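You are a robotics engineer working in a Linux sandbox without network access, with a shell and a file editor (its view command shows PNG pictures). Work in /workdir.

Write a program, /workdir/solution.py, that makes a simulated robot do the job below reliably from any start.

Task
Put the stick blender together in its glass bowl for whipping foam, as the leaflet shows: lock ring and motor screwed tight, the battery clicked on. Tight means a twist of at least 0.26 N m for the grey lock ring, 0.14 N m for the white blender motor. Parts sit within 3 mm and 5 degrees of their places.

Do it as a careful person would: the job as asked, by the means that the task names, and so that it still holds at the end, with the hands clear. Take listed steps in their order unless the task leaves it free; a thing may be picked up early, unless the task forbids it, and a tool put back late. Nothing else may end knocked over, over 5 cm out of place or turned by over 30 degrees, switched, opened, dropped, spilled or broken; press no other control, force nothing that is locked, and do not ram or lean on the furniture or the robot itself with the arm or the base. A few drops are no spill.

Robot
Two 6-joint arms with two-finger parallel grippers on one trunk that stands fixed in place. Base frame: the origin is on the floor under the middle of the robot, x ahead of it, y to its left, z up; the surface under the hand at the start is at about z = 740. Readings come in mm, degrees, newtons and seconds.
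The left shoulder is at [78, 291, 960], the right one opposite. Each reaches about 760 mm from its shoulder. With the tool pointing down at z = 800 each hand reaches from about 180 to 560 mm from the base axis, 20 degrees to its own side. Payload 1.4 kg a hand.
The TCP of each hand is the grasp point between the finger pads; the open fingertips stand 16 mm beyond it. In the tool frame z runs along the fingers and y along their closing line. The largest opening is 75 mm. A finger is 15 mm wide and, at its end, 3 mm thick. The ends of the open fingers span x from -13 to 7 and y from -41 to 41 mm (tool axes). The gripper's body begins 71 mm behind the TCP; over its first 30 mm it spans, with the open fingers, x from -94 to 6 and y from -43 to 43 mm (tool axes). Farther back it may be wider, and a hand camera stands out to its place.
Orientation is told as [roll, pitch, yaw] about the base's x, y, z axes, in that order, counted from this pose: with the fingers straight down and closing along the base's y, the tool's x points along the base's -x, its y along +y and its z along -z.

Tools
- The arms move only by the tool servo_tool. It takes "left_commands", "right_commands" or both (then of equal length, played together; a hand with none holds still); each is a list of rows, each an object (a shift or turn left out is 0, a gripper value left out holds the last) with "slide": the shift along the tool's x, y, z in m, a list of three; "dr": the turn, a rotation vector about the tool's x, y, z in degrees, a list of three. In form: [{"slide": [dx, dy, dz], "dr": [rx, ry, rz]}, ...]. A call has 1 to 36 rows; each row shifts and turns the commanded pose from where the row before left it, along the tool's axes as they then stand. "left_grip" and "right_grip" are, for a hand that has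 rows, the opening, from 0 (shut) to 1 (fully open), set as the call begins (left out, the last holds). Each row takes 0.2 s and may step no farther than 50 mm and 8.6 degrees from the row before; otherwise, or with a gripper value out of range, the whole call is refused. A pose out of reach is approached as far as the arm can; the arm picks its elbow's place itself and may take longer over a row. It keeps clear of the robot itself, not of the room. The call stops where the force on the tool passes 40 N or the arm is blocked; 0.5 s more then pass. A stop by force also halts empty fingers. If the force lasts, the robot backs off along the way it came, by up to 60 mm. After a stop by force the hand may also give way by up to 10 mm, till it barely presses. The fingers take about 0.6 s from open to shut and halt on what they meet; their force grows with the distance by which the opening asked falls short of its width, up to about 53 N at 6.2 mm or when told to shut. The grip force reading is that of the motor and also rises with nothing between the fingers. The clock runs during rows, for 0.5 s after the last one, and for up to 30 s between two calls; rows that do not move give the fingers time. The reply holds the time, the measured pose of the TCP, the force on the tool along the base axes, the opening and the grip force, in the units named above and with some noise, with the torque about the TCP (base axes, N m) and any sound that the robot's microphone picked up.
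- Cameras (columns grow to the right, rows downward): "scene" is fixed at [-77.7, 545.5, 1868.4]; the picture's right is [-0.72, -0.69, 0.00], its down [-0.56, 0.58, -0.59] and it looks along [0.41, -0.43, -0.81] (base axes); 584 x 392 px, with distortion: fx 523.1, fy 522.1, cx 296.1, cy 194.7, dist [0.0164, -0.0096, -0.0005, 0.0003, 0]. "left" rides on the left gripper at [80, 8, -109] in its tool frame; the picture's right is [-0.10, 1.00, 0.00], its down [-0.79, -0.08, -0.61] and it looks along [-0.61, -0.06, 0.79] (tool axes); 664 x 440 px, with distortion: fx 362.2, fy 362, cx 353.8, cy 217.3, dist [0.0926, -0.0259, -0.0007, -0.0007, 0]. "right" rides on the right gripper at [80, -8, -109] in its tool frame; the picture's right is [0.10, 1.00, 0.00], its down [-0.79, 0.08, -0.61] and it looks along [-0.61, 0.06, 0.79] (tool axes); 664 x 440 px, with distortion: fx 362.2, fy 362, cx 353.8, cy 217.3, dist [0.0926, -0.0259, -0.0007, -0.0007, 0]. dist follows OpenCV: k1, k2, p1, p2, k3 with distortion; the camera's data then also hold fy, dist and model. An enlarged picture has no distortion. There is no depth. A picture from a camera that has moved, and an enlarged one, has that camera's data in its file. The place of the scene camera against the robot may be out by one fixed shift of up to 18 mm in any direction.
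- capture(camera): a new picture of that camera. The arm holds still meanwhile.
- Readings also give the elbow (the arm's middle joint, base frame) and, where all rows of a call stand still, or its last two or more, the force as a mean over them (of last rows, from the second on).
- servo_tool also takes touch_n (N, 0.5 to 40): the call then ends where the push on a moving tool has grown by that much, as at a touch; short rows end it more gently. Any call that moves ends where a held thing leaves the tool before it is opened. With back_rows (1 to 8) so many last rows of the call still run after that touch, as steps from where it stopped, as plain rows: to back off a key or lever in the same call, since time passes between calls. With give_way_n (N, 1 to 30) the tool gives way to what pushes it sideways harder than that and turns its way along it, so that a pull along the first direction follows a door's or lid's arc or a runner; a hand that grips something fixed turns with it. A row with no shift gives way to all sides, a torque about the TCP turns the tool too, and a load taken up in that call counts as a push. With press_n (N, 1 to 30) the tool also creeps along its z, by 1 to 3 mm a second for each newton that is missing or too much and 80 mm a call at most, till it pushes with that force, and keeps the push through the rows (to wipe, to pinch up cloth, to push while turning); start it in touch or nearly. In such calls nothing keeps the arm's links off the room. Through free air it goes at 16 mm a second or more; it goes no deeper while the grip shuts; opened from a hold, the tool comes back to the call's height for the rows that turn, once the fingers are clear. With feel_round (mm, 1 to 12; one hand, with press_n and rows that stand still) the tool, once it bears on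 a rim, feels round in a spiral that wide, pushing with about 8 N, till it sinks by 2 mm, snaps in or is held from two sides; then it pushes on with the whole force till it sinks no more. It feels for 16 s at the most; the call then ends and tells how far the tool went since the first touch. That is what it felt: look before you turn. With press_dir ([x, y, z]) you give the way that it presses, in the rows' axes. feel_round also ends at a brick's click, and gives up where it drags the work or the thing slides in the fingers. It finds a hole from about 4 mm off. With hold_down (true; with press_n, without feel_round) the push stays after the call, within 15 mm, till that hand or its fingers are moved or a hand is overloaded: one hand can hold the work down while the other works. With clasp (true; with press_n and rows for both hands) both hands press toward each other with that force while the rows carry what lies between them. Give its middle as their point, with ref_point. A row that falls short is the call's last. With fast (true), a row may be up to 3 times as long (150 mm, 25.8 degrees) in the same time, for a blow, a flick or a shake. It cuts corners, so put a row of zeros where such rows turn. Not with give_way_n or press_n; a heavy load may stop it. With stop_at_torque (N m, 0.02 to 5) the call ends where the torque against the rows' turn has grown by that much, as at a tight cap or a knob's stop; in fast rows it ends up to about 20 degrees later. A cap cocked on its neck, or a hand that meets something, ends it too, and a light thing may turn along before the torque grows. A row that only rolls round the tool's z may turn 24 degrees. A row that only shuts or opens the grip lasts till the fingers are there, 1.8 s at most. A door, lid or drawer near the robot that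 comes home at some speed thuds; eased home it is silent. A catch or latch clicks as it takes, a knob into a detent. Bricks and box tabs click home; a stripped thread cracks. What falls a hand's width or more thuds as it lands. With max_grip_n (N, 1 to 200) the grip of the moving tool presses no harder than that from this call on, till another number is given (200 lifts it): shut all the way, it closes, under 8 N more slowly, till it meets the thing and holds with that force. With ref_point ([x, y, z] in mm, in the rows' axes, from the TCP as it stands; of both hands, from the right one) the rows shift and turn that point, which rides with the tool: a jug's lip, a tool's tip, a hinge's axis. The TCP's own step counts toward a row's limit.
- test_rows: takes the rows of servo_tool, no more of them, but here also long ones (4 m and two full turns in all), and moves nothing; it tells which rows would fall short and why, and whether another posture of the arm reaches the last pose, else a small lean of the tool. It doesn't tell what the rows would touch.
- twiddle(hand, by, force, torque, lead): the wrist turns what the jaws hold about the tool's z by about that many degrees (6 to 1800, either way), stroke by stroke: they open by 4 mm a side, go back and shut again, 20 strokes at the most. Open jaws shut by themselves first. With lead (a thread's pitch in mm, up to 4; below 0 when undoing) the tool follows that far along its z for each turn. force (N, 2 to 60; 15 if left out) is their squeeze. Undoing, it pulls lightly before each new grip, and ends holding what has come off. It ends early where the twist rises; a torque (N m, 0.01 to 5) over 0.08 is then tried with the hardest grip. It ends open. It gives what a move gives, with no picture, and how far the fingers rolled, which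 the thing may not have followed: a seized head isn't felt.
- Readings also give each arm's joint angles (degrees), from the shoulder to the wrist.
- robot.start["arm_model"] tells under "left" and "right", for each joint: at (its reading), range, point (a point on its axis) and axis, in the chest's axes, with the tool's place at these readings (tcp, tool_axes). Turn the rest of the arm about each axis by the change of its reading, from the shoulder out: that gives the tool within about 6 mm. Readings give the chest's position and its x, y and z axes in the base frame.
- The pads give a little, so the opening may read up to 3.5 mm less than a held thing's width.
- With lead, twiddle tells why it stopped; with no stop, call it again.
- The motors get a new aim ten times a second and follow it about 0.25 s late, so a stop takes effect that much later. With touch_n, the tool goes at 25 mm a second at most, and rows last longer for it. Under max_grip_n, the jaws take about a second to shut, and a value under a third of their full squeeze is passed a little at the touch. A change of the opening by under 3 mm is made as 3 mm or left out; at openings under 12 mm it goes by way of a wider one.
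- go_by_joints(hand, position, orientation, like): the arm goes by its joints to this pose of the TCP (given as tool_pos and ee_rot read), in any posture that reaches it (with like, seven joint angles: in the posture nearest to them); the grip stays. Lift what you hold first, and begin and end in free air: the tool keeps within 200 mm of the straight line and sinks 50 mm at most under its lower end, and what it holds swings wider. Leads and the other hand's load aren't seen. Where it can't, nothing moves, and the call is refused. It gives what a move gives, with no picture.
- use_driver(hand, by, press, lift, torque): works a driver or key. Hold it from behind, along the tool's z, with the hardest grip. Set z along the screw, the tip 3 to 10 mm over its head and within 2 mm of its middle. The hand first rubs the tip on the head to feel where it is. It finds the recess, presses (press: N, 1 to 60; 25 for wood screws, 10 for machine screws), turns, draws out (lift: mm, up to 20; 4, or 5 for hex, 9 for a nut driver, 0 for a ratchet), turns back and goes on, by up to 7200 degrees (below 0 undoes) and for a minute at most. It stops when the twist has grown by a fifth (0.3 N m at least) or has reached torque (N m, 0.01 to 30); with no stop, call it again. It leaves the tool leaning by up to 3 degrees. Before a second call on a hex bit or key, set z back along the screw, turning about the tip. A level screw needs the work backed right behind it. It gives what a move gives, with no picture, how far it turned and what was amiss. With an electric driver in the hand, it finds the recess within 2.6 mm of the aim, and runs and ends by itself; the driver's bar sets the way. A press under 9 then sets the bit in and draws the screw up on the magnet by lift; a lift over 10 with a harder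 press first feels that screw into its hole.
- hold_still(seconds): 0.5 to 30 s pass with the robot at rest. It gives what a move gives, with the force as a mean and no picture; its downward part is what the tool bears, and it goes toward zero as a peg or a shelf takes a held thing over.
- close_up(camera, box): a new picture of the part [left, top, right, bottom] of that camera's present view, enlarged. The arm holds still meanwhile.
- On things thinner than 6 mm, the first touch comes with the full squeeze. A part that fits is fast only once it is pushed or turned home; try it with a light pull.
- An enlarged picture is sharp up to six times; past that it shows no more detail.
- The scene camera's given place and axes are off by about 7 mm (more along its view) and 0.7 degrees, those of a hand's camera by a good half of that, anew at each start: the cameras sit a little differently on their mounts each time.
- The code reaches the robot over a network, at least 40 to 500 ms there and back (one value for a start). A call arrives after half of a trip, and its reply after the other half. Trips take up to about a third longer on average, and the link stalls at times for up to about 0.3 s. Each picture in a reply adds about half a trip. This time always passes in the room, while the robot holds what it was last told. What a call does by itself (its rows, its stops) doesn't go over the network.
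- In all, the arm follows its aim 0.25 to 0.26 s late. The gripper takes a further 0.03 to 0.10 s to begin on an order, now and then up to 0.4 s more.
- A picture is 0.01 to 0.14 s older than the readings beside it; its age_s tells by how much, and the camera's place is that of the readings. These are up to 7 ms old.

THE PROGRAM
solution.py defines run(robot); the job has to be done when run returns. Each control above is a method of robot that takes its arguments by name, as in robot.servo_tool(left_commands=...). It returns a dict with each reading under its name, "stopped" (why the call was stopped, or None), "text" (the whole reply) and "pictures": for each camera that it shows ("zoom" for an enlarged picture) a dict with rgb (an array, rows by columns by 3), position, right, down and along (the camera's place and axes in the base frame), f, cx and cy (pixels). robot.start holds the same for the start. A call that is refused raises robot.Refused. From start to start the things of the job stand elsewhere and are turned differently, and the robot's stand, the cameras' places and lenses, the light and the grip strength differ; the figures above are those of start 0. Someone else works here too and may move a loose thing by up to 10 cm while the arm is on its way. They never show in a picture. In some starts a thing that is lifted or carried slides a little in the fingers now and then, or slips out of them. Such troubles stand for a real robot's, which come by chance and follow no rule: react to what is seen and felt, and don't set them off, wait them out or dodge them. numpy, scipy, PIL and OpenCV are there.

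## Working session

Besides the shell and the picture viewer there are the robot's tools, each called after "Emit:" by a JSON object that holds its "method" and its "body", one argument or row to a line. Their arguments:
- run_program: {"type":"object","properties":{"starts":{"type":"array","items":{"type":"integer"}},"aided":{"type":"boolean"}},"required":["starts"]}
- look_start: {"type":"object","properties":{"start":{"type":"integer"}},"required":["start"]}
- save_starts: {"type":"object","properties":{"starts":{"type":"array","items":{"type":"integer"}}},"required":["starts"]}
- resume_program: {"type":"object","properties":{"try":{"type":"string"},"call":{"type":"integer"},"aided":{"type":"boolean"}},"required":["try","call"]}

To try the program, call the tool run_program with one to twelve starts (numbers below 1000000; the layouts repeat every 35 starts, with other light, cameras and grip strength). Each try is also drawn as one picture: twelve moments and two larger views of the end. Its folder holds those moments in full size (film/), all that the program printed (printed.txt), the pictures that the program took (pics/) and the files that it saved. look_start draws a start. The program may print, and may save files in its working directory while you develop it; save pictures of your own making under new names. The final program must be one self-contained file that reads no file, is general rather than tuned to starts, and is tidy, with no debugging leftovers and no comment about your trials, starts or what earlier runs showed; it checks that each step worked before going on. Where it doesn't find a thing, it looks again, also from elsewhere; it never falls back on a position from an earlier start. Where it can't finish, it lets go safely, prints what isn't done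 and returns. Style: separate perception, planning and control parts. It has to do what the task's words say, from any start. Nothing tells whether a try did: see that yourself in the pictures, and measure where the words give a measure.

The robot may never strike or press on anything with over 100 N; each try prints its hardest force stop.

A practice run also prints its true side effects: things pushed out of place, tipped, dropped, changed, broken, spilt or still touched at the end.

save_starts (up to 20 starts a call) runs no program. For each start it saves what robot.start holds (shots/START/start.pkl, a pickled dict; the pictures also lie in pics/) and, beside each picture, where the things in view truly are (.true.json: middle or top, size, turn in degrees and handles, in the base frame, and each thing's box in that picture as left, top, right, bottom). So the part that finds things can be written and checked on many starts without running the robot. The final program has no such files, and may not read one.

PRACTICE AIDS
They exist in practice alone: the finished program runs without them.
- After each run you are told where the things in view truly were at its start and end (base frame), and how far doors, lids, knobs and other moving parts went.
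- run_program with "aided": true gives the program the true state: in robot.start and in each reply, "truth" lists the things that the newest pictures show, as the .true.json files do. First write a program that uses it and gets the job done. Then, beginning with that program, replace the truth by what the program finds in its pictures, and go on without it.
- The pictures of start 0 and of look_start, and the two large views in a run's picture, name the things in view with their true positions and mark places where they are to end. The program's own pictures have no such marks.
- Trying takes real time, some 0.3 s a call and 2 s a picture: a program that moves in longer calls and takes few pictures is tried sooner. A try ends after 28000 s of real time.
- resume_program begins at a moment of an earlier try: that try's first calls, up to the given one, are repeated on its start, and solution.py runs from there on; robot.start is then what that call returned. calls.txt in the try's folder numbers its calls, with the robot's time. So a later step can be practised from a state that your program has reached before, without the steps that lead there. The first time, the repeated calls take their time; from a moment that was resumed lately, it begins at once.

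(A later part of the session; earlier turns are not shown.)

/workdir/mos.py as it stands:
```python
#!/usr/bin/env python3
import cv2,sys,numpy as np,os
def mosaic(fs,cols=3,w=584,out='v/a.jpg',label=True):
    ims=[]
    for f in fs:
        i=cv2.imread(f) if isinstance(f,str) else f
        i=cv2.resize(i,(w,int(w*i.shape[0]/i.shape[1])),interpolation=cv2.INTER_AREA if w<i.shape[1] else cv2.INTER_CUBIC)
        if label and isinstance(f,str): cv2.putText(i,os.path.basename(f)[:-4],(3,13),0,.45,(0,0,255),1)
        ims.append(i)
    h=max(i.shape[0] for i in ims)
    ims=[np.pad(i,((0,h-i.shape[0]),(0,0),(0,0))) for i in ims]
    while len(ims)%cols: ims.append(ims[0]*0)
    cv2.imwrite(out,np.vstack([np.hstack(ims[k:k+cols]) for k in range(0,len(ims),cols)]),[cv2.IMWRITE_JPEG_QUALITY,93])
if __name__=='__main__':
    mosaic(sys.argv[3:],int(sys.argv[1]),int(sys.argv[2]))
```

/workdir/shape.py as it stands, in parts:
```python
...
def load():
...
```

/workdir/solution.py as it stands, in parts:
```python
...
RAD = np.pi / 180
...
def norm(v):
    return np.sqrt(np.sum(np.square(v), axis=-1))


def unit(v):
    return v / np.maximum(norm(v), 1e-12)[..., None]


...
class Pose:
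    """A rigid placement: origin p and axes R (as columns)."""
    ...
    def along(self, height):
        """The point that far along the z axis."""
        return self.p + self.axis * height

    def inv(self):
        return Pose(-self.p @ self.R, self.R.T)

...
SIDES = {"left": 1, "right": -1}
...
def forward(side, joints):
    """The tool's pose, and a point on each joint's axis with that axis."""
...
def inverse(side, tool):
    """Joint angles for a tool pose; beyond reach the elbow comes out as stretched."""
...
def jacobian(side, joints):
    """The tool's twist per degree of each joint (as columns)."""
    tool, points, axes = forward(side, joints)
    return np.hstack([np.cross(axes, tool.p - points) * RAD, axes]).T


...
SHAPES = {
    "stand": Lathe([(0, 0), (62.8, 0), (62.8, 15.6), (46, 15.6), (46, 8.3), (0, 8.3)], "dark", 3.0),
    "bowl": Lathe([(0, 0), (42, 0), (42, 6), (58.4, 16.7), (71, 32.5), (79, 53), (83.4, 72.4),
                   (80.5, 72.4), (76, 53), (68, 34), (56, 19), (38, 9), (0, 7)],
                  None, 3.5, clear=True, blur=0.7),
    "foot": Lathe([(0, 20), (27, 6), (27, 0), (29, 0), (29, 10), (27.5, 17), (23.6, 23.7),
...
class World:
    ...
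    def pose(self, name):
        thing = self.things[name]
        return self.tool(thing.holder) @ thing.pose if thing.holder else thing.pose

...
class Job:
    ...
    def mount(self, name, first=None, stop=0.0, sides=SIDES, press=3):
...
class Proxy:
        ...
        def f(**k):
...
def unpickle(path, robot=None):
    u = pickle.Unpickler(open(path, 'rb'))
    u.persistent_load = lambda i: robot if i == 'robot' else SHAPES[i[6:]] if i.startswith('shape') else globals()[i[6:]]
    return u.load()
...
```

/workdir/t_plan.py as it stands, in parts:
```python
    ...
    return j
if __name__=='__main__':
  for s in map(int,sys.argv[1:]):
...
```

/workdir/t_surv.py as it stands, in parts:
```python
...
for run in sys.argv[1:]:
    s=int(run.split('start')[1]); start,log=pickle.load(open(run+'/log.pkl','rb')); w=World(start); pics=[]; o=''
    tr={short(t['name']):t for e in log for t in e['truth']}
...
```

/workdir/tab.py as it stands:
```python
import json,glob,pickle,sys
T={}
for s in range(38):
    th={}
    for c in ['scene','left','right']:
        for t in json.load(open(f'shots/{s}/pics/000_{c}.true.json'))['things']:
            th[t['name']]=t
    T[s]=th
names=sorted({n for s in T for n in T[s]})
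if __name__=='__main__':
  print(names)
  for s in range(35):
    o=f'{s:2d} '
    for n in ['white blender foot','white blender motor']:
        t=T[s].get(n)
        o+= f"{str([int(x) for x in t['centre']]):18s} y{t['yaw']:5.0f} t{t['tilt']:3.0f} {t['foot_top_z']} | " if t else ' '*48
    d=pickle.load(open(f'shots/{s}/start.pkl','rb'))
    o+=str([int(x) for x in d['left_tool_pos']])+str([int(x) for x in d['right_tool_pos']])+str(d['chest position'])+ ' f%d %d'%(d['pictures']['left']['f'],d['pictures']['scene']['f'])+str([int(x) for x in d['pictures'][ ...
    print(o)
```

```bash
cd /workdir; sed -n '/STEP lid/,$p' runs/013_start19/trace.txt | grep -v "settle\|File\|\^\^\|~~" | sed 's/_play//; s/  */ /g; s/\[ /[/g' | cut -c1-125 | head -150
```

```text
161 STEP lid
161 plan lid right (12.5, 9, 0, 49.8, 72, 0.0, 0.0) merit 23.2 [10. 65. 52. 62. -1. -100.] 0.8s
163 l park.travel 38 [244. 419. 1013.] miss [-1.9 0.4 0.4 0.1 0.3 0.3] F [1. 1. 1.] Mz 0.01 w 46.1
164 r pick.travel 31 [575. -250. 827.] miss [-0.2 1.3 0.3 0.1 0.1 0.2] F [-4. -1. -0.] Mz -0.02 w 75.0
165 see r lid ok 0.84/0.81 moved [-1.3 0.5 1.3] 1.0 err [5. -0.8 1. ] tilt 0.5/0
165 plan lid right (12.5, 9, 0, 49.8, 72, 0.0, 0.0) merit 10.7 [10. 65. 51. 64. -0. -100.] 0.0s
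166 r pick.move 4 [572. -252. 795.] miss [-1.4 -0.1 -3. 0.1 0.2 0.1] F [-4. -1. -0.] Mz 0.02 w 72.0
167 see r lid ok 0.81/0.80 moved [0.2 -0.6 0. ] 0.0 err [4.8 -1.3 -0.8] tilt 0.1/0
167 plan lid right (12.5, 9, 0, 49.8, 72, 0.0, 0.0) merit 11.0 [10. 65. 51. 64. 0. -100.] 0.0s
172 r reach.move 4 [570. -250. 778.] miss [-3.8 2.3 2.2 0.4 0.8 0.6] F [-5. -0. -0.] Mz 0.02 w 72.0
177 r pick.grip 1 [574. -252. 775.] miss [0. 0.1 -0.7 0.5 -0.4 0.2] F [4. 1. 1.] Mz 0.02 w 49.0
178 r mount.pick 1 [575. -253. 777.] miss [0.8 -0.7 1.2 0.5 -0.6 0.1] F [4. 0. -2.] Mz 0.00 w 49.0
179 r pick.move 3 [575. -255. 794.] miss [1. -2.3 4.5 0.1 -0.5 -0.2] F [5. 1. -2.] Mz 0.00 w 49.0
180 r pick.move 5 [577. -251. 832.] miss [3.8 1.8 11.4 0.4 -1.4 0.2] F [-4. -2. -1.] Mz 0.01 w 49.0
181 see r lid ok 0.77/0.73 moved [0.1 -0.1 1.4] 0.3 err [3.9 0.3 0.3] tilt 1.7/1
182 r carry_over.travel 28 [291. -37. 933.] miss [-4. 0.9 2.5 0.5 0.2 0.2] F [0. 1. -1.] Mz 0.02 w 49.0
183 l watch.travel 29 [363. 99. 928.] miss [2.1 -0.4 -1.1 0.4 -0.4 -0.2] F [-1. 0. 1.] Mz -0.01 w 75.0
184 see r lid ok 0.70/0.73 moved [-0.1 -0. 0. ] 0.1 err [4.2 2.8 0.6] tilt 0.4/0
184 see r bowl ok 0.56/0.62 moved [0.1 0.1 0. ] 0.1 err [3.8 1.3 0. ] tilt 0.2/0
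184 see r foot ok 0.56/1.00 moved [-0. 0.1 -0.1] 0.2 err [3.7 1.4 0.1] tilt 0.1/0
185 see l lid ok 0.40/0.52 moved [-0.2 -0.3 0.1] 0.1 err [3.6 1.7 0.9] tilt 0.2/0
185 see l bowl ok 0.78/0.61 moved [0. 0. -0.] 0.0 err [3.8 1.3 0. ] tilt 0.1/0
185 see l foot ok 0.47/0.81 moved [0.1 0.1 -0. ] 0.0 err [3.7 1.4 0.1] tilt 0.1/0
186 r reach.move 4 [290. -36. 915.] miss [-3.2 -0.5 3. 0.1 0. 0. ] F [-0. -0. -0.] Mz 0.03 w 49.0
191 see r lid ok 0.70/0.73 moved [0. -0. 0.] 0.0 err [3.5 0.8 1.4] tilt 0.5/0
191 see r bowl ok 0.55/0.63 moved [0. -0. 0.] 0.0 err [3.8 1.3 0.1] tilt 0.1/0
191 see r foot ok 0.57/1.00 moved [-0. 0. -0.] 0.1 err [3.7 1.5 0.1] tilt 0.1/0
192 see l lid ok 0.66/0.76 moved [-0.1 0.1 -0.2] 0.1 err [3.5 1.8 1.2] tilt 0.4/0
192 see l bowl ok 0.76/0.61 moved [-0. 0. 0.] 0.0 err [3.8 1.3 0. ] tilt 0.1/0
192 see l foot ok 0.38/0.81 moved [0. -0. 0.] 0.0 err [3.7 1.4 0.1] tilt 0.1/0
193 r reach.move 3 [294. -36. 900.] miss [0.1 -0.6 0.8 0.4 0.3 -0.2] F [-1. -0. -1.] Mz 0.00 w 49.0
198 see r lid ok 0.70/0.73 moved [0. 0. 0.] 0.0 err [4. 1.7 1. ] tilt 0.4/0
198 see r bowl ok 0.49/0.65 moved [0. -0. -0.] 0.0 err [3.8 1.3 0. ] tilt 0.0/0
198 see r foot ok 0.60/1.00 moved [-0. 0. -0.] 0.0 err [3.7 1.4 0.1] tilt 0.1/0
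199 see l lid ok 0.74/0.73 moved [0.1 -0.2 0.3] 0.0 err [4. 1.5 1.5] tilt 0.4/0
199 see l bowl ok 0.77/0.61 moved [-0. -0. 0.] 0.0 err [3.8 1.3 0. ] tilt 0.0/0
199 see l foot ok 0.34/0.70 moved [0. -0. 0.] 0.0 err [3.7 1.4 0.1] tilt 0.1/0
200 r reach.move 1 [293. -35. 899.] miss [-0.6 0.4 -0.1 0.3 0.2 -0.2] F [2. 2. -1.] Mz 0.01 w 49.0
202 r mount.move 7 [293. -36. 891.] miss [-0.3 0. 2.1 0.7 -0.1 -0.3] F [1. -1. -0.] Mz 0.05 w 49.0
202 REPORT lid off seat [-4.2 0.4 50. ] [0.5 0.5] true [-2. 3. 100.] [870.0, 900.0] [748.0, 821.0] 0
203 r mount.move 10 [296. -39. 853.] miss [0.5 -0.7 3.1 0.6 0. -0.7] F [-0. -0. -0.] Mz -0.01 w 49.0
203 REPORT lid off seat [0.6 0.2 12.5] [0.4 0.6] true [-2. 3. 100.] [870.0, 900.0] [748.0, 821.0] 0
204 see r lid ok 0.72/0.56 moved [0. 0. -0.] 0.0 err [4.3 0.8 1. ] tilt 0.7/1
204 see r bowl ok 0.63/0.62 moved [-2.1 3.4 0.9] 0.4 err [1.7 4.7 1. ] tilt 0.4/0
204 see r foot ok 0.62/1.00 moved [0.1 -0.1 -0.1] 0.0 err [3.7 1.3 -0. ] tilt 0.1/0
205 see l lid ok 0.65/0.67 moved [-0.3 0.4 -0.8] 0.0 err [4.9 0.8 1.3] tilt 0.6/1
205 see l bowl ok 0.58/0.59 moved [1.9 -1. 0.3] 0.4 err [2.6 4.8 2.1] tilt 0.2/0
205 see l foot ok 0.30/0.31 moved [0. -0. 0.] 0.0 err [3.7 1.3 0. ] tilt 0.1/0
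206 r reach.move 1 [296. -35. 855.] miss [1.2 0.1 3.1 0.9 -0.2 -0.1] F [-1. -2. -0.] Mz 0.01 w 49.0
211 see r lid ok 0.75/0.55 moved [0. -0. 0.] 0.0 err [4. 0.8 0.3] tilt 0.4/0
211 see r bowl ok 0.60/0.61 moved [-0.4 0.9 -0. ] 0.4 err [2.2 5.7 2. ] tilt 0.6/0
211 see r foot ok 0.59/1.00 moved [0. -0. -0.] 0.0 err [3.7 1.3 -0. ] tilt 0.1/0
212 see l lid ok 0.64/0.68 moved [-0.3 0.3 -0.4] 0.1 err [4.2 0.6 0.5] tilt 0.3/0
212 see l bowl ok 0.56/0.59 moved [0.7 -0.3 -0.1] 0.1 err [2.8 5.7 2.1] tilt 0.6/0
212 see l foot FAIL 0.26/0.30 moved [0. 0. 0.] 0.0 err [3.7 1.3 0. ] tilt 0.1/0
213 r reach.move 1 [295. -35. 852.] miss [0.2 -0.8 -0.4 0.2 0.3 -0.4] F [-1. -1. -1.] Mz 0.03 w 49.0
218 r mount.move 7 [294. -37. 843.] miss [-0.6 -2.5 0. -0.2 0.3 -0.4] F [0. -1. 0.] Mz 0.06 w 49.0
218 REPORT lid off seat [1.4 -2.3 0. ] [-0.6 -0.5] true [-1. 4. 54.] [824.0, 854.0] [748.0, 821.0] 0
219 r run.mount 5 [295. -38. 840.] miss [-0.3 -3.5 -3.2 -0.7 0. -0.5] F [-3. -2. 13.] Mz 0.12 w 49.0
219 REPORT lid off seat [2.7 -2.7 -3.2] [-0.7 -1. ] true [-1. 4. 54.] [824.0, 854.0] [748.0, 821.0] 0
220 see l lid ok 0.68/0.66 moved [0.3 -0.2 1.3] 0.4 err [4. 0.6 0.7] tilt 0.2/0
220 see l bowl ok 0.59/0.57 moved [-0. 0. 0.1] 0.5 err [2.8 5.7 2.2] tilt 0.7/0
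220 see l foot FAIL 0.19/0.27 moved [0. 0. 0.] 0.0 err [3.7 1.3 -0. ] tilt 0.1/0
220 REPORT lid off seat [3. -2.8 -2. ] [0.1 -0.7] true [-1. 1. 43.] [814.0, 842.0] [748.0, 821.0] 0
221 r run.mount 1 [297. -40. 841.] miss [1.8 -1.2 0.4 0. -0.2 -0.3] F [-2. 2. 9.] Mz 0.09 w 49.0
222 r release.grip 1 [296. -39. 843.] miss [1.5 -0.7 1.6 -0. -0.4 -0.1] F [-0. -1. 0.] Mz -0.03 w 62.1
223 r release.move 11 [300. -41. 940.] miss [3.6 -2.4 -1.4 0.2 -0.2 -0.7] F [0. 1. 1.] Mz 0.02 w 62.1
224 see l lid ok 0.65/0.84 moved [-0.4 0.9 -0.3] 0.4 err [4.4 1.3 0.8] tilt 0.1/0
224 see l bowl ok 0.64/0.61 moved [0. -0. 0.] 0.3 err [2.9 5.5 2.3] tilt 0.8/0
224 see l foot ok 0.44/0.82 moved [-1.2 -2.1 0.5] 2.4 err [2.6 -1. 0.5] tilt 2.3/0
225 see r lid ok 0.70/0.66 moved [0.2 0.1 0.1] 0.1 err [4.6 1.5 0.9] tilt 0.1/0
225 see r bowl ok 0.58/0.73 moved [-3.8 -3.8 -1.4] 2.0 err [-0.9 1.7 0.9] tilt 1.8/0
225 see r foot ok 0.66/1.00 moved [1. 2.9 -0.7] 2.8 err [3.6 1.8 -0.1] tilt 0.5/0
225 REPORT lid off seat [3. 4.9 -0.4] [-1.1 -1.2] true [0. 0. 43.] [814.0, 842.0] [748.0, 821.0] 0
225 STEP bush
225 plan bush left (9, 10, 12, 49, 70, 0.0, 0.0) merit 25.9 [-24. 43. 93. 34. 10. -44.] 1.0s
226 r park.travel 32 [239. -422. 1012.] miss [-2.6 -0.9 0.8 -0.2 0.2 0.1] F [1. -0. 1.] Mz 0.05 w 62.1
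227 l pick.travel 30 [442. 118. 823.] miss [1.8 -3.4 2.3 -0.4 -0.2 -0.3] F [-1. 1. 0.] Mz -0.04 w 75.0
228 see l bush ok 0.80/1.00 moved [-2.3 0.5 2.1] 0.4 err [5.3 1.3 -0.3] tilt 1.4/0
228 plan bush left (9, 10, 12, 49, 70, 0.0, 0.0) merit 15.7 [-24. 43. 92. 36. 8. -43.] 0.0s
229 l pick.move 4 [439. 123. 796.] miss [-1.5 0.2 0.9 -0.1 0. 0.6] F [-0. 0. 2.] Mz 0.00 w 70.1
230 see l bush ok 0.79/1.00 moved [-0. 0.6 0. ] 0.0 err [4.8 1.7 -0.6] tilt 0.1/0
230 plan bush left (9, 10, 12, 49, 70, 0.0, 0.0) merit 15.9 [-24. 43. 92. 36. 8. -44.] 0.0s
232 l reach.move 4 [442. 127. 773.] miss [0.4 2.7 -0.4 -0.3 0.3 0.9] F [0. 0. 1.] Mz 0.04 w 70.1
234 l pick.grip 1 [442. 124. 773.] miss [0.6 -0.3 -0.8 -0.3 -0.1 0.4] F [0. 0. 2.] Mz 0.00 w 47.4
235 l mount.pick 1 [442. 123. 773.] miss [0.6 -0.6 -0.8 -0.3 -0.1 0.4] F [-2. 2. 1.] Mz 0.04 w 47.4
236 l pick.move 2 [446. 123. 787.] miss [3.7 -1. 2.2 -0.4 -0.3 0.2] F [2. -2. -1.] Mz -0.01 w 47.4
237 l pick.move 5 [438. 121. 820.] miss [-0.1 -2.2 1.6 -0.2 0. -0.2] F [-0. 0. -3.] Mz 0.01 w 47.4
238 see l bush ok 0.70/0.92 moved [-0.9 -0.3 0.2] 0.7 err [5. -0.1 1. ] tilt 0.7/0
239 l carry_over.travel 21 [297. -39. 938.] miss [0.6 -0.5 1.1 -0.1 0.1 0. ] F [2. -4. 1.] Mz -0.01 w 47.4
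241 r watch.travel 59 [195. -83. 937.] miss [-1.5 -2. 0.1 -0.8 -0. -0. ] F [0. -0. 1.] Mz -0.01 w 75.0
242 see l bush ok 0.76/0.83 moved [0.1 -0.1 -0. ] 0.3 err [4.7 -0.2 0.5] tilt 0.4/1
242 see l lid ok 0.76/0.55 moved [-0. -0.1 0. ] 0.1 err [4.8 1.5 0.9] tilt 0.1/0
242 see l foot ok 0.54/0.74 moved [0.2 -0.3 0.7] 0.2 err [3.9 1.4 0.5] tilt 0.4/0
243 see r bush ok 0.71/0.47 moved [-0.2 0.4 0.5] 0.1 err [5.1 0.7 0.7] tilt 0.2/1
243 see r lid ok 0.64/0.36 moved [-0.1 -0.3 -0.2] 0.1 err [4.7 1.4 0.8] tilt 0.2/0
243 see r foot ok 0.69/0.65 moved [0.1 -0.2 -0.1] 0.3 err [3.9 1.1 0.2] tilt 0.1/0
244 l reach.move 5 [293. -37. 917.] miss [-1.1 -0.3 0.5 0.3 0.3 -0.4] F [2. -2. 0.] Mz -0.01 w 47.4
246 see l bush ok 0.75/0.92 moved [0. -0.1 -0.1] 0.0 err [3.9 1.7 1. ] tilt 0.1/1
246 see l lid ok 0.73/0.48 moved [0. 0. 0.] 0.0 err [4.7 1.4 0.9] tilt 0.2/0
246 see l foot ok 0.46/0.53 moved [-0. -0. 0.] 0.0 err [3.9 1.1 0.2] tilt 0.2/0
247 see r bush ok 0.81/0.64 moved [-0.1 0.4 0.7] 0.1 err [3.8 1.7 1.4] tilt 0.3/1
247 see r lid ok 0.64/0.37 moved [-0. 0. 0.] 0.0 err [4.7 1.4 0.9] tilt 0.2/0
247 see r foot ok 0.60/0.58 moved [-0. 0.1 0.1] 0.1 err [3.9 1.1 0.2] tilt 0.1/0
248 l reach.move 3 [295. -36. 904.] miss [1.1 0.4 -0.1 -0.5 -0.1 0.1] F [0. -1. 0.] Mz -0.02 w 47.4
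253 see l bush ok 0.79/0.84 moved [0. -0. -0.1] 0.0 err [3.8 0.8 0.4] tilt 0.1/0
253 see l lid ok 0.72/0.47 moved [-0. 0. 0.] 0.0 err [4.7 1.4 0.9] tilt 0.2/0
253 see l foot ok 0.55/0.47 moved [-0. -0. -0.] 0.1 err [3.9 1.1 0.2] tilt 0.1/0
254 see r bush ok 0.79/0.62 moved [-0.3 0.5 0.6] 0.0 err [3.9 1.1 1. ] tilt 0.1/0
254 see r lid ok 0.64/0.37 moved [-0. -0. -0.] 0.0 err [4.7 1.4 0.9] tilt 0.2/0
254 see r foot ok 0.66/0.39 moved [0. 0. 0.1] 0.1 err [4. 1. 0.2] tilt 0.1/0
255 l reach.move 1 [294. -36. 904.] miss [-0.1 0.1 -0.1 0. 0.2 -0. ] F [-2. 2. -1.] Mz 0.03 w 47.4
256 l mount.move 8 [292. -34. 895.] miss [-2.1 2.5 1.2 0.8 0.7 -0.1] F [0. -1. 10.] Mz 0.05 w 47.4
256 REPORT bush off seat [-4.1 6. 42.3] [0.8 0.8] true [-2. 3. 60.] [878.0, 897.0] [814.0, 842.0] 0
257 l mount.move 7 [295. -35. 869.] miss [-2. 3.7 -0.5 0.8 1. -0.3] F [-0. -0. 1.] Mz -0.01 w 47.4
257 REPORT bush off seat [-1.9 4.2 16.6] [0.8 1.1] true [-2. 3. 60.] [878.0, 897.0] [814.0, 842.0] 0
258 see l bush ok 0.73/0.58 moved [0.6 -1. -0.3] 5.1 err [4.9 1.3 -0.1] tilt 4.0/4
258 see l lid ok 0.74/0.37 moved [0.1 0.1 0. ] 0.0 err [4.7 1.5 0.9] tilt 0.3/0
258 see l foot ok 0.60/0.70 moved [-0. -0. -0.] 0.0 err [5. 1.1 0.2] tilt 0.1/0
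259 see r bush ok 0.77/0.46 moved [-0.4 0.8 1.2] 0.4 err [4.1 1.2 1.1] tilt 4.2/4
259 see r lid ok 0.63/0.33 moved [-0. -0. -0.] 0.0 err [4.7 1.5 0.9] tilt 0.3/0
259 see r foot ok 0.61/0.25 moved [1.7 0.8 -0.1] 0.9 err [6.7 1.9 0. ] tilt 0.8/0
260 l reach.move 1 [300. -42. 869.] miss [2.7 -2.6 0.2 -0.7 0. 0.1] F [-2. 2. -1.] Mz 0.01 w 47.4
265 see l bush ok 0.65/0.44 moved [-0. -0. -0.1] 0.1 err [4.2 1. 1.5] tilt 0.5/1
265 see l lid ok 0.70/0.47 moved [-0. -0.1 0. ] 0.0 err [4.7 2.4 0.9] tilt 0.3/0
265 see l foot ok 0.59/0.78 moved [0.8 -1.1 0.9] 3.3 err [4.5 1.7 -0.1] tilt 2.5/2
266 see r bush ok 0.80/0.42 moved [1.3 -0.2 0.6] 0.6 err [5.9 1.8 1.5] tilt 0.1/1
266 see r lid ok 0.62/0.34 moved [-0. -0. -0.] 0.0 err [4.7 2.4 0.9] tilt 0.3/0
266 see r foot ok 0.61/0.27 moved [0.4 -0.5 0. ] 0.2 err [4.9 2.1 -0.1] tilt 2.4/2
267 l reach.move 1 [297. -41. 870.] miss [0.6 -1.3 1. -0.2 -0.1 -0.3] F [-1. 2. -0.] Mz -0.03 w 47.4
272 l mount.move 7 [295. -40. 859.] miss [-1.7 -0.8 -0.6 -0.3 -0.1 -0.3] F [1. 1. 3.] Mz -0.02 w 47.4
272 REPORT bush off seat [-1.8 -0.6 7.4] [-0.4 0.2] true [1. 1. 26.] [845.0, 864.0] [814.0, 842.0] 1
273 l run.mount 5 [294. -40. 857.] miss [-2. -0.1 -2.7 -0. -0.1 -0.4] F [-1. -0. 16.] Mz 0.04 w 47.4
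273 REPORT bush off seat [-2. 0.2 5.3] [-0.1 0.1] true [1. 1. 26.] [845.0, 864.0] [814.0, 842.0] 1
274 see r bush ok 0.72/0.42 moved [1.9 0.2 1.6] 0.1 err [5.5 1.5 0.5] tilt 0.3/1
274 see r lid ok 0.63/0.28 moved [-0. -0. -0.] 0.0 err [5.6 1.4 0.8] tilt 0.3/0
274 see r foot ok 0.65/0.20 moved [-0.7 -2. -0.9] 2.4 err [4.2 1.1 0. ] tilt 0.2/0
274 REPORT bush off seat [0.1 0.2 7. ] [-0.3 0.1] true [0. 0. 16.] [834.0, 853.0] [814.0, 842.0] 1
275 l run.mount 1 [295. -41. 860.] miss [-0.5 -1.1 1.2 -0.2 -0.5 -0.2] F [1. -1. 8.] Mz 0.07 w 47.4
276 l release.grip 1 [293. -42. 857.] miss [-2.9 -1.9 -1.6 -0.5 -0.5 -0.4] F [1. -1. 3.] Mz 0.03 w 61.4
277 l release.move 10 [291. -45. 949.] miss [-0.6 -3.1 0.1 -0.6 -0.4 -0.4] F [-1. 2. -1.] Mz 0.01 w 61.4
278 see l bush ok 0.74/0.59 moved [-0.4 0.3 -3.4] 1.0 err [3.8 0.7 5.2] tilt 1.5/0
278 see l lid ok 0.86/0.42 moved [-0.1 -0.2 0.4] 0.1 err [4.6 1.1 1.8] tilt 0.3/0
278 see l foot ok 0.63/0.76 moved [0.1 0.4 -0.4] 0.2 err [4.3 1.3 0.6] tilt 0.2/0
279 see r bush ok 0.82/0.68 moved [0.3 -0.4 -1.4] 1.2 err [4.5 1. 2.2] tilt 0.7/0
279 see r lid ok 0.86/0.27 moved [-0. 0. 0.] 0.0 err [4.5 1.2 2.1] tilt 0.3/0
279 see r foot ok 0.68/0.56 moved [0. -0. 0.2] 0.1 err [4.3 1.3 1. ] tilt 0.2/0
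279 REPORT bush off seat [-0. -0.3 0.3] [-0.6 -0.1] true [0. 0. 9.] [828.0, 846.0] [814.0, 842.0] 0
279 STEP ring
279 plan ring left (5, 9, 12, 59, 75, 0.0, 0.0) merit 27.8 [-9. 23. 134. -3. -10. 18.] 0.9s
```

View /workdir/runs/013_start19/film.png

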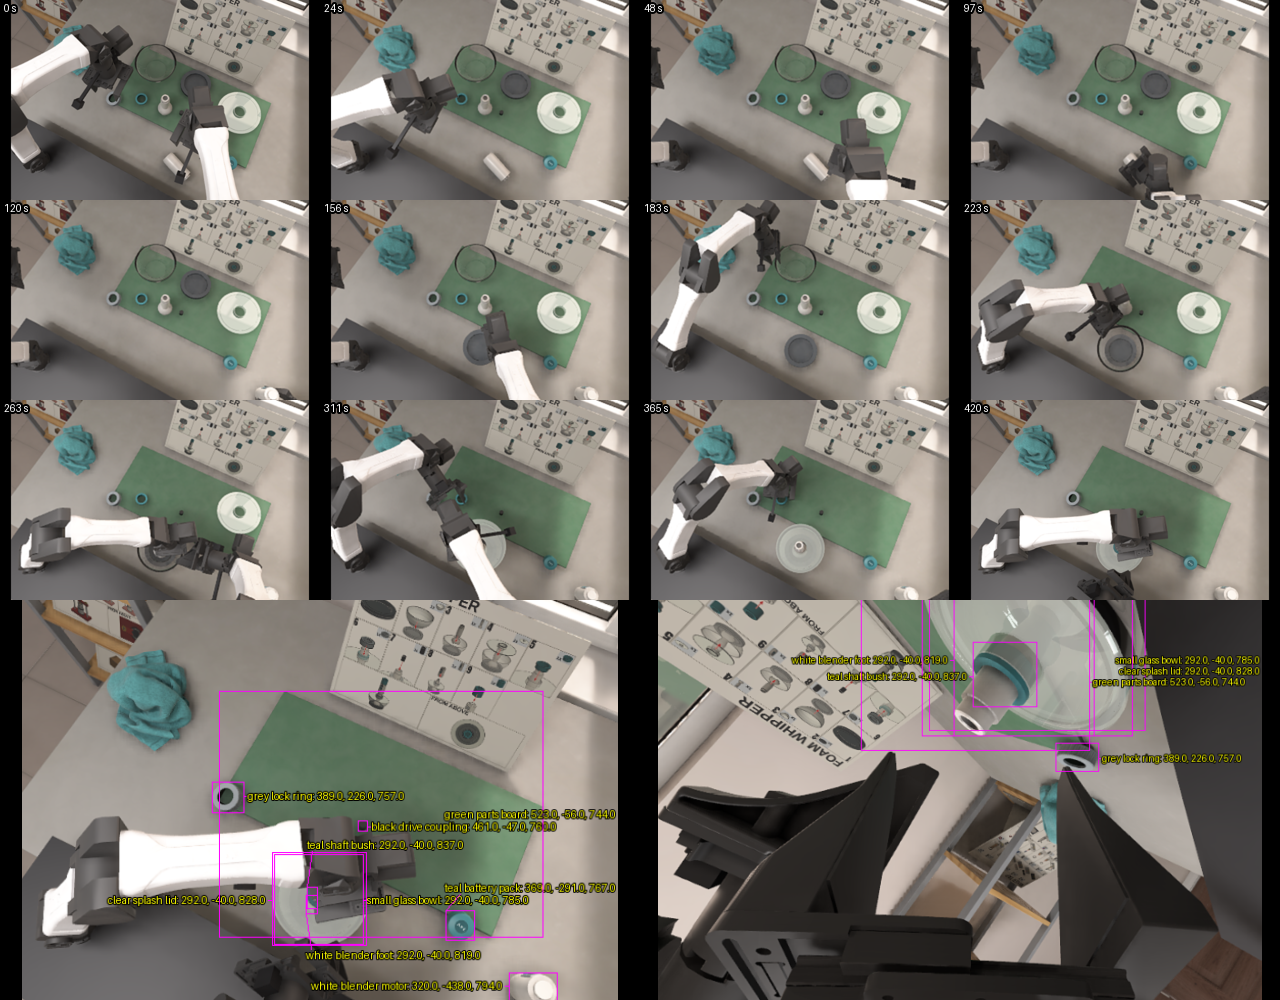

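```bash
cd /workdir && cat > t_j.py <<'E'
import sys,glob
from solution import *
def plot(panels,out='v/a.jpg',W=420,H=260,cols=3):
    ims=[]
    for title,sets,xl,yl in panels:
        im=np.full((H,W,3),255,np.uint8); f=lambda x,y:(int((x-xl[0])/(xl[1]-xl[0])*W),int(H-(y-yl[0])/(yl[1]-yl[0])*H))
        cv2.line(im,f(xl[0],0),f(xl[1],0),(190,)*3); cv2.line(im,f(0,yl[0]),f(0,yl[1]),(190,)*3); cv2.rectangle(im,(0,0),(W-1,H-1),0)
        for (X,Y),c in zip(sets,[(0,0,220),(0,150,0),(220,0,0),(0,140,255),(200,0,200),(0,0,0)]*3):
            for x,y in zip(X,Y): cv2.circle(im,f(np.clip(x,*xl),np.clip(y,*yl)),2,c,-1)
        cv2.putText(im,f'{title} x{xl} y{yl}',(4,14),0,.45,0); ims.append(im)
    while len(ims)%cols: ims.append(ims[0]*0)
    cv2.imwrite(out,np.vstack([np.hstack(ims[i:i+cols]) for i in range(0,len(ims),cols)]))
if __name__=='__main__':
  D=[]
  for run in sys.argv[1:]:
    for h in SIDES:
        L=[e for e in unpickle(run+'/log.pkl') if 'cmd' in e and e['side']==h]
        D.append(np.array([(b['cmd']-a['q'],b['cmd']-b['q']) for a,b in zip(L,L[1:]) if b['held'] is None and a['held'] is None]))
  plot([('j%d'%(j+1),[(np.arcsinh(d[:,0,j]*2),d[:,1,j]) for d in D],(-6,6),(-1.2,1.2)) for j in range(6)])
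E
python3 t_j.py runs/013*
```

```text
(no output)
```

View /workdir/v/a.jpg

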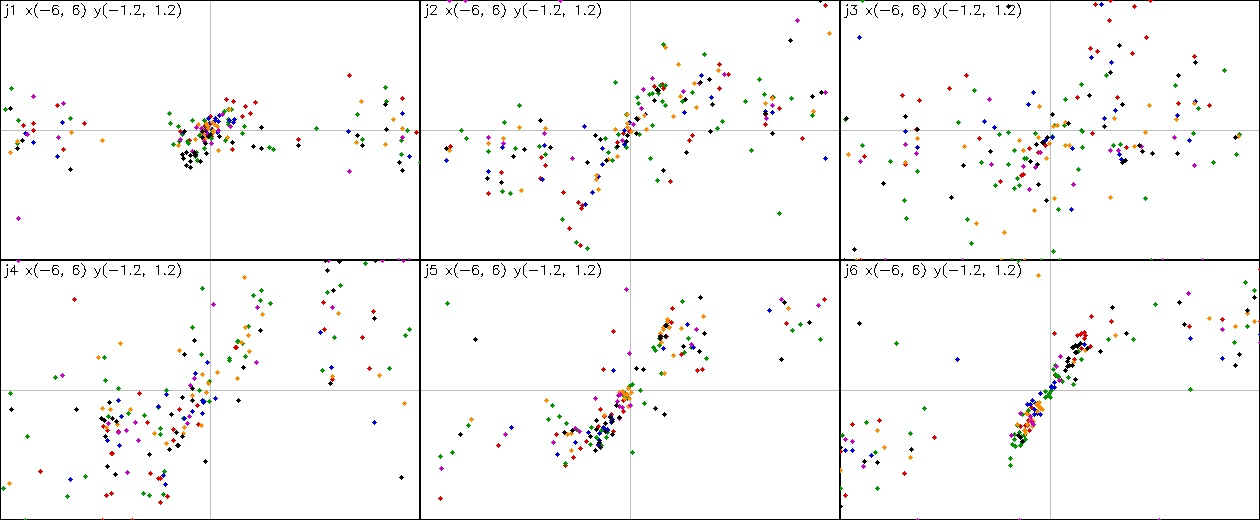

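```bash
cd /workdir && grep -n "see" runs/013_start19/trace.txt | awk -F: '{print $2}' | awk '$1>83 && $1<162 {printf "%s%s:%s ",$1,$3,$4}'; echo; cd runs/013_start19/o; python3 ../../../mos.py 3 664 $(ls *.jpg | awk -F. '$1>100 && $1<116' | tail -5 | head -2) 192.jpg 212.jpg 246.jpg 247.jpg 2>/dev/null; cd /workdir; python3 mos.py 3 664 $(ls runs/013_start19/o/1[01]*.jpg | tail -7 | head -2) runs/013_start19/o/{192,212,246,254}.jpg
```

```text
86l:bowl 88l:bowl 95l:bowl 98l:bowl 98l:stand 99r:bowl 99r:stand 103l:bowl 103l:stand 104r:bowl 104r:stand 111r:bowl 111r:stand 115l:bowl 115l:stand 116r:bowl 116r:stand 119l:foot 121l:foot 131l:foot 134l:foot 134l:bowl 135r:foot 135r:bowl 141l:foot 141l:bowl 142r:foot 142r:bowl 147l:foot 147l:bowl 148r:foot 148r:bowl 156r:foot 156r:bowl 160l:foot 160l:bowl 161r:foot 161r:bowl 
```

View /workdir/v/a.jpg

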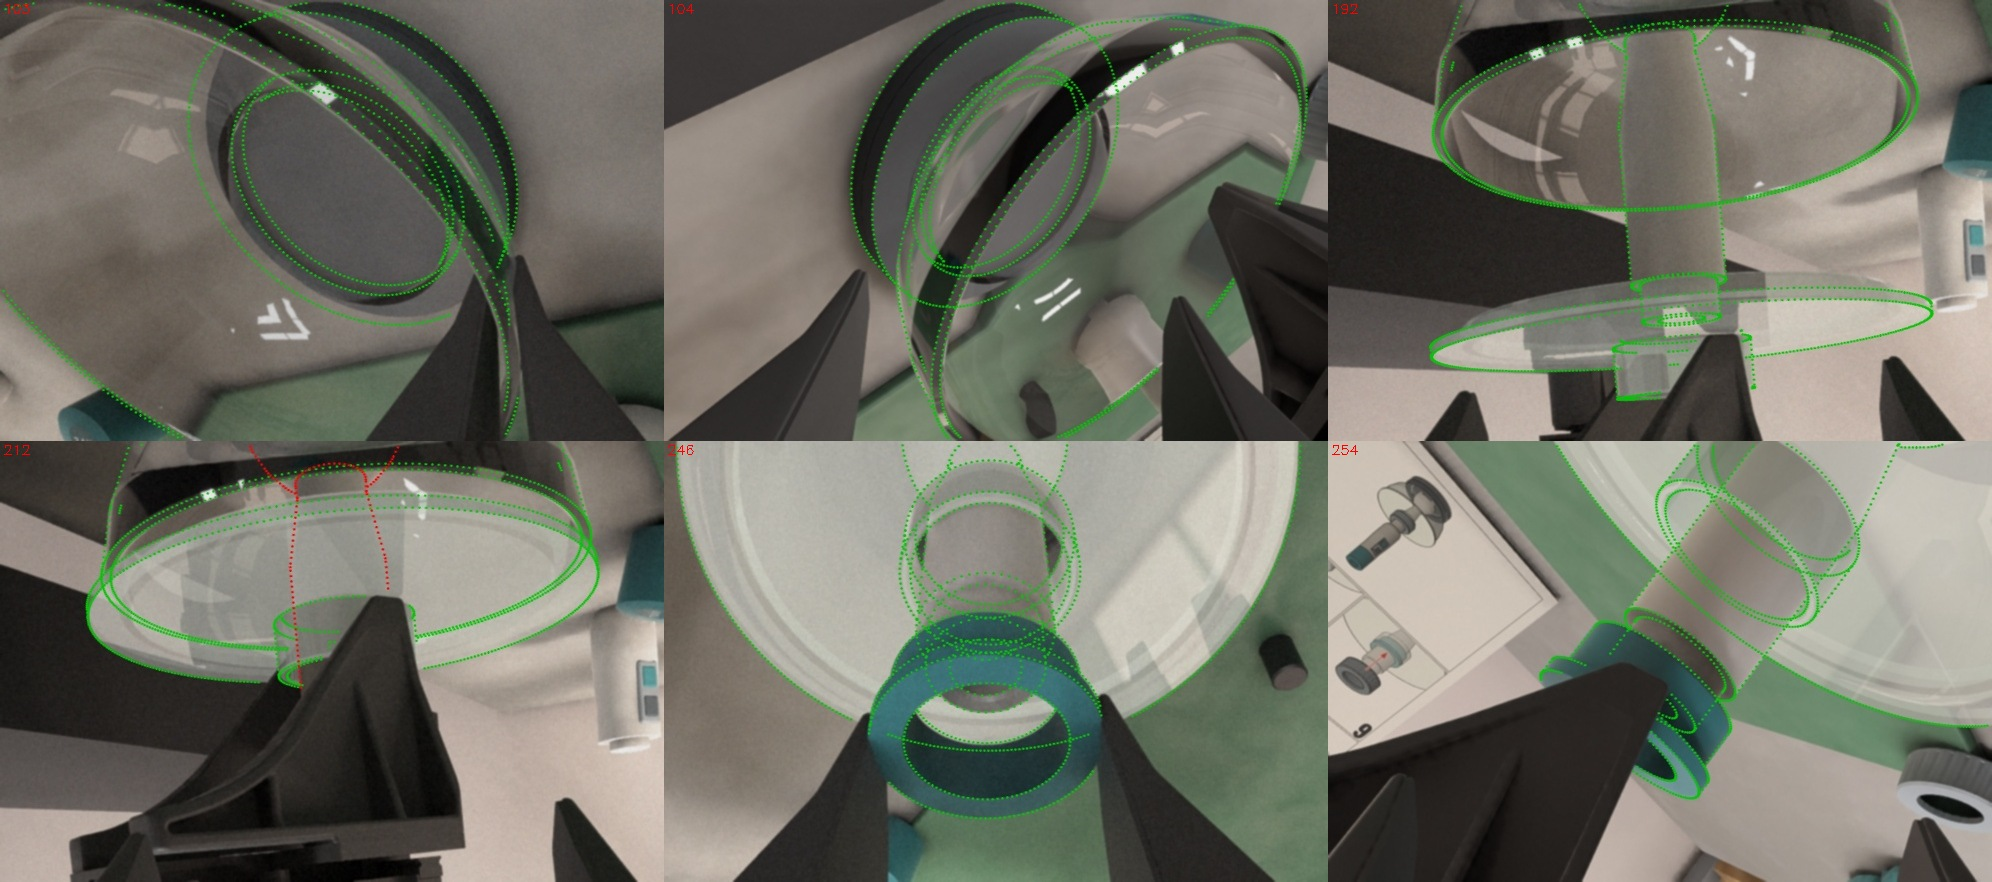

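```bash
cd /workdir && cat > tr.sh <<'E'
#!/bin/bash
# tr.sh RUN FROM TO [grep -v pattern] [width]
awk -v a=$2 -v b=$3 '$1+0>=a && $1+0<=b' runs/$1/trace.txt | grep -v "${4:-XXXX}" | sed 's/  */ /g; s/\[ /[/g; s/\. / /g; s/\.\]/]/g; s/ \]/]/g; s/-0 /0 /g' | cut -c1-${5:-130}
E
chmod +x tr.sh; ./tr.sh 013_start7 159 170; ./tr.sh 013_start32 108 120 XX 420; grep -h REPORT runs/013_start{7,32}/trace.txt | cut -c1-110 | sed 's/  */ /g'
python3 - <<'E'
from solution import *
import glob
for n in SHAPES:
    R=[]
    for run in glob.glob('runs/013*'):
        for e in unpickle(run+'/log.pkl'):
            if 'cmd' in e and e['held']==n and e['wrench'][2]>0 and e['F'][2]<1:
                J=jacobian(e['side'],e['q']); t=J[:3].T@e['wrench'][:3]/1000/RAD+J[3:].T@e['wrench'][3:]
                R.append(np.r_[t,e['cmd']-e['q']-e['lead'],e['F'][2]])
    if R: R=np.array(R); print(n,len(R),'deg/Nm',((R[:,:6]*R[:,6:12]).sum(0)/(1e-4+(R[:,:6]**2).sum(0)))[1:].round(2).tolist(),'rms Nm',np.sqrt((R[:,1:6]**2).mean(0)).round(2).tolist(),'Fz',R[:,12].mean().round(1))
E
```

```text
159 see r foot ok 0.72/0.92 moved [-0.1 0.9 0.3] 0.7 err [2 -0.7 -1.5] tilt 0.7/0
159 see r bowl ok 0.79/0.46 moved [0.1 -0.3 -0.2] 0.1 err [1.7 -0.5 -0.8] tilt 0.8/0
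159 REPORT foot off seat [2.8 -2.3 -4] [-0.3 -0.6] true [-2 -3 34] [753.0, 885.0] [748.0, 821.0] 0
159 STEP lid
159 plan lid right (12.5, 9, 24, 49.8, 72, 0.0, 0.0) merit 22.3 [-4 67 47 52 19 -52] 0.6s
160 l park.travel 25 [231 424 1002] miss [-13.1 9.4 -9.5 0.6 -0.3 -0.3] F [-1 -1 -2] Mz 0.05 w 74.7
162 r pick.travel 42 [599 -321 828] miss [-3 0.7 -0.1 0.3 0.6 -0.1] F [1 -1 -0] Mz -0.05 w 74.7
163 see r lid ok 0.78/0.72 moved [8.2 -0.4 0.2] 0.6 err [11 -1.7 1.6] tilt 1.0/0
163 plan lid right (12.5, 9, 24, 49.8, 72, 0.0, 0.0) merit 7.0 [-4 67 47 48 16 -41] 0.0s
163 Traceback (most recent call last):
108 r reach.settle 1 [402 -140 854] miss [1 0.1 -0.6 -0.1 -0.5 0.1] F [-3 -1 -1] Mz -0.03 w 60.1
109 r reach.settle 1 [403 -140 854] miss [1.8 1 -0.6 -0.1 -0.5 0.2] F [-2 0 0] Mz -0.04 w 60.1
110 r reach.settle 1 [401 -141 853] miss [-0.6 -0.1 -1.8 -0.3 -0.1 0.3] F [2 1 0] Mz 0.02 w 60.1
111 r reach.settle 1 [401 -141 854] miss [0.1 -0.1 -0.5 -0.3 -0.1 0.2] F [-1 0 -1] Mz 0.00 w 60.1
112 r pick.grip 1 [401 -141 854] miss [0 -0.9 -0.5 -0.3 -0.1 0.1] F [1 1 -0] Mz -0.02 w 32.7
113 r mount.pick 1 [400 -141 856] miss [-1.3 -0.4 1.2 -0.3 -0.3 0.3] F [2 1 -0] Mz 0.00 w 32.7
114 r pick.move 3 [399 -141 873] miss [-0.4 0 5.1 -0.1 -0.5 0.2] F [2 0 -2] Mz -0.04 w 32.7
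115 >> servo_tool stopped in row 5 (right hand): the held thing left the tool; the commanded pose is now the measured one | stopped in row 5 (right hand): the held thing left the tool; the commanded pose is now the measured one
115 r pick.move 5 [399 -142 905] miss [0 0 0 0 0 -0] F [0 0 -1] Mz -0.03 w 0.0
115 Traceback (most recent call last):
106 REPORT bowl off seat [5.3 0.4 2.9] [ 0.1 -2.2] true [ 2. 1. 48.] [759.0, 833.0] [740.0, 756.0] 0
107 REPORT bowl off seat [ 7.2 -0.4 -3.9] [ 0.4 -2.5] true [ 2. 1. 48.] [759.0, 833.0] [740.0, 756.0] 0
108 REPORT bowl off seat [ 6.3 -2.4 1.6] [-1.3 -1.8] true [-2. 3. 42.] [745.0, 835.0] [740.0, 756.0] 5
113 REPORT bowl off seat [2.3 1. 2.6] [-0.3 -0.1] true [ 0. 1. 37.] [748.0, 821.0] [740.0, 756.0] 0
152 REPORT foot off seat [ 0.4 0.4 -0.5] [-0.6 -0.1] true [ 2. 0. 41.] [759.0, 892.0] [748.0, 821.0] 0
153 REPORT foot off seat [ 3. -2.9 -4.8] [-1.1 -0.6] true [ 2. 0. 41.] [759.0, 892.0] [748.0, 821.0] 0
154 REPORT foot off seat [ 4.4 -2.3 -4.5] [-1. -0.8] true [-2. -2. 34.] [753.0, 886.0] [748.0, 821.0] 1
159 REPORT foot off seat [ 2.8 -2.3 -4. ] [-0.3 -0.6] true [-2. -3. 34.] [753.0, 885.0] [748.0, 821.0] 0
89 REPORT bowl off seat [-0.7 1.5 0.7] [-0.2 1. ] true [ 1. 0. 46.] [756.0, 832.0] [740.0, 756.0] 1
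90 REPORT bowl off seat [-1.8 2.2 -4.9] [-0. 1.4] true [ 1. 0. 46.] [756.0, 832.0] [740.0, 756.0] 1
91 REPORT bowl off seat [-1.1 1.5 -1.1] [-0.4 1.5] true [ 0. 2. 38.] [746.0, 825.0] [740.0, 756.0] 2
96 REPORT bowl off seat [-1.9 1.3 2.9] [ 0.1 -0.6] true [ 0. 1. 37.] [748.0, 821.0] [740.0, 756.0] 0
stand 23 deg/Nm [0.23, 0.96, 7.78, 7.15, 13.35] rms Nm [1.27, 0.72, 0.16, 0.15, 0.04] Fz -5.1
bowl 41 deg/Nm [0.2, 0.16, 3.56, 5.51, 6.95] rms Nm [1.5, 0.9, 0.15, 0.39, 0.06] Fz -3.5
foot 41 deg/Nm [0.49, 0.43, 12.63, -7.72, 55.56] rms Nm [0.37, 0.24, 0.01, 0.01, 0.0] Fz -0.9
lid 29 deg/Nm [-0.27, 1.97, 9.26, 15.85, -30.65] rms Nm [0.35, 0.23, 0.01, 0.03, 0.0] Fz -0.7
bush 20 deg/Nm [4.24, -15.35, -98.19, -7.01, 1.07] rms Nm [0.04, 0.02, 0.0, 0.0, 0.0] Fz -0.5
motor 12 deg/Nm [0.43, 0.58, 5.35, 6.93, -24.07] rms Nm [0.58, 0.29, 0.24, 0.15, 0.01] Fz -2.7
```

```bash
cd /workdir && python3 - <<'E'
import pickle
from solution import *
np.set_printoptions(precision=1,sign=' ',floatmode='fixed')
for run in ('runs/012_start2','runs/012_start9'):
  L=pickle.load(open(run+'/L.pkl','rb'))
  for j in (0,1,2,5):
    S=[Pose(*m) for tag,c,m,t,r in L if tag=='j%d'%j]; J=jacobian('right',inverse('right',S[0]))[:3,j]; d=np.diff([s.p for s in S],axis=0); u=unit(J)
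    print('j',j+1,J,'along',d@u); print('                 across',norm(d-np.outer(d@u,u)))
E
```

```text
j 1 [-4.2  3.8  0.0] along [ 0.7  1.1  1.3  2.9  0.0 -1.5 -0.8 -1.1 -1.4 -1.3 -2.4 -2.2  0.7  1.1  0.7  1.4]
                 across [ 0.0  0.3  0.2  0.1  0.0  0.2  0.1  0.1  0.4  0.5  0.0  0.0  0.8  0.2  0.8  0.1]
j 2 [-0.2 -0.2 -5.3] along [ 0.9  0.7  1.7  1.3  0.1 -1.7  0.7 -1.1 -0.4 -1.5 -1.9 -2.3  0.3  0.5  0.1  1.8]
                 across [ 0.7  0.2  1.0  0.4  0.4  1.4  1.0  1.2  0.4  0.9  0.4  0.3  0.1  0.5  0.6  1.2]
j 3 [-3.3 -3.2 -3.7] along [ 0.5  0.9  1.7  1.5  0.1 -0.3 -1.5 -0.8 -0.6 -1.5 -1.7 -2.1  0.4  2.1  0.2  0.1]
                 across [ 0.3  0.1  0.5  0.4  0.1  0.2  0.9  0.3  0.2  0.6  0.1  0.3  0.2  0.4  0.2  0.2]
j 6 [-0.2  0.7 -0.0] along [ 0.1  1.0 -0.5  0.3 -0.2  0.8 -0.2 -0.2 -0.3  0.3  0.0 -1.1 -0.2 -1.1  0.7  0.4]
                 across [ 0.0  0.1  1.9  0.6  0.3  0.6  0.2  0.1  0.2  0.7  0.5  0.7  0.5  0.4  0.7  0.2]
j 1 [-4.2  3.8  0.0] along [ 0.7  1.2  0.9  2.6 -0.7 -0.7 -0.7 -1.9 -1.3 -0.4 -3.0 -1.8  0.5  0.8  0.9  0.5]
                 across [ 0.1  0.4  0.2  0.1  0.1  0.1  0.0  0.2  0.2  0.0  0.3  0.2  0.0  0.2  0.2  0.4]
j 2 [-0.2 -0.2 -5.3] along [ 0.7  1.0  1.5  2.0 -0.2 -1.2 -0.3 -0.2 -1.2 -1.3 -1.5 -2.9  0.0  0.7  0.7  0.1]
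                 across [ 0.8  0.5  0.8  0.2  0.2  1.5  0.2  0.1  0.2  0.2  0.4  0.3  0.1  0.6  1.1  0.1]
j 3 [-3.3 -3.2 -3.7] along [ 1.2  2.8  0.5  1.8 -1.3 -0.2 -2.4 -0.2 -0.5 -1.2 -1.8 -2.0 -0.1  0.1  1.8  1.4]
                 across [ 0.6  0.3  0.2  0.2  0.9  0.4  0.3  0.1  0.2  0.1  0.6  0.3  0.1  0.2  0.3  0.2]
j 6 [-0.2  0.7 -0.0] along [-0.2  0.1  1.3 -0.6  0.1  0.9 -0.5 -0.5  0.8 -1.0  0.3 -2.0  0.6 -0.2 -0.0  1.1]
                 across [ 0.8  0.1  0.4  0.3  0.0  0.4  0.3  0.3  0.6  0.5  0.4  0.9  0.4  0.4  0.1  0.3]
```

```bash
cd /workdir && cat > t_c.py <<'E'
import pickle,glob
from solution import *
np.set_printoptions(precision=2,sign=' ',floatmode='fixed')
A=[]
for run in glob.glob('runs/013*'):
  L=unpickle(run+'/log.pkl'); w=unpickle(run+'/state_stand.pkl',1)[2].world; q={}; last={}
  for e in L:
    if 'cmd' in e: q[e['side']]=e['q']; continue
    if not e['fit'] or e['holder'] or e['name'] in('board','bowl') or not e['truth']: continue
    h=e['side']; d=pickle.load(open(run+'/o/%03d.pkl'%e['pic'],'rb')); cp=Pose(d['position'],np.array([d['right'],d['down'],d['along']]).T); cr=forward(h,q[h])[0]@w.mount[h]
    loc=e['cam'].inv()@(e['fit'].pose.along(SHAPES[e['name']].height*.8)); k=(h,e['name'],tuple(e['truth']['centre']))
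    if k in last and norm(last[k][1].p-cr.p)<40:
        l0,cr0,cp0=last[k]; f=lambda x:(x[:2]/x[2]-loc[:2]/loc[2])*loc[2]
        A.append([norm(f(cr.inv()@(cr0@l0))),norm(f(cp.inv()@(cp0@l0))),norm(cr0.p-cr.p),norm(cp0.p-cp.p)])
    last[k]=loc,cr,cp
A=np.array(A); m=A[:,2]>1
print(m.sum(),np.median(A[m],0),np.percentile(A[m],85,0)); print((~m).sum(),np.median(A[~m],0),np.percentile(A[~m],85,0))
E
python3 t_c.py
```

```text
24 [  1.45   1.46  23.62  23.09] [  2.47   2.79  28.73  28.69]
20 [ 0.46  0.51  0.00  0.14] [ 1.18  1.27  0.00  0.25]
```

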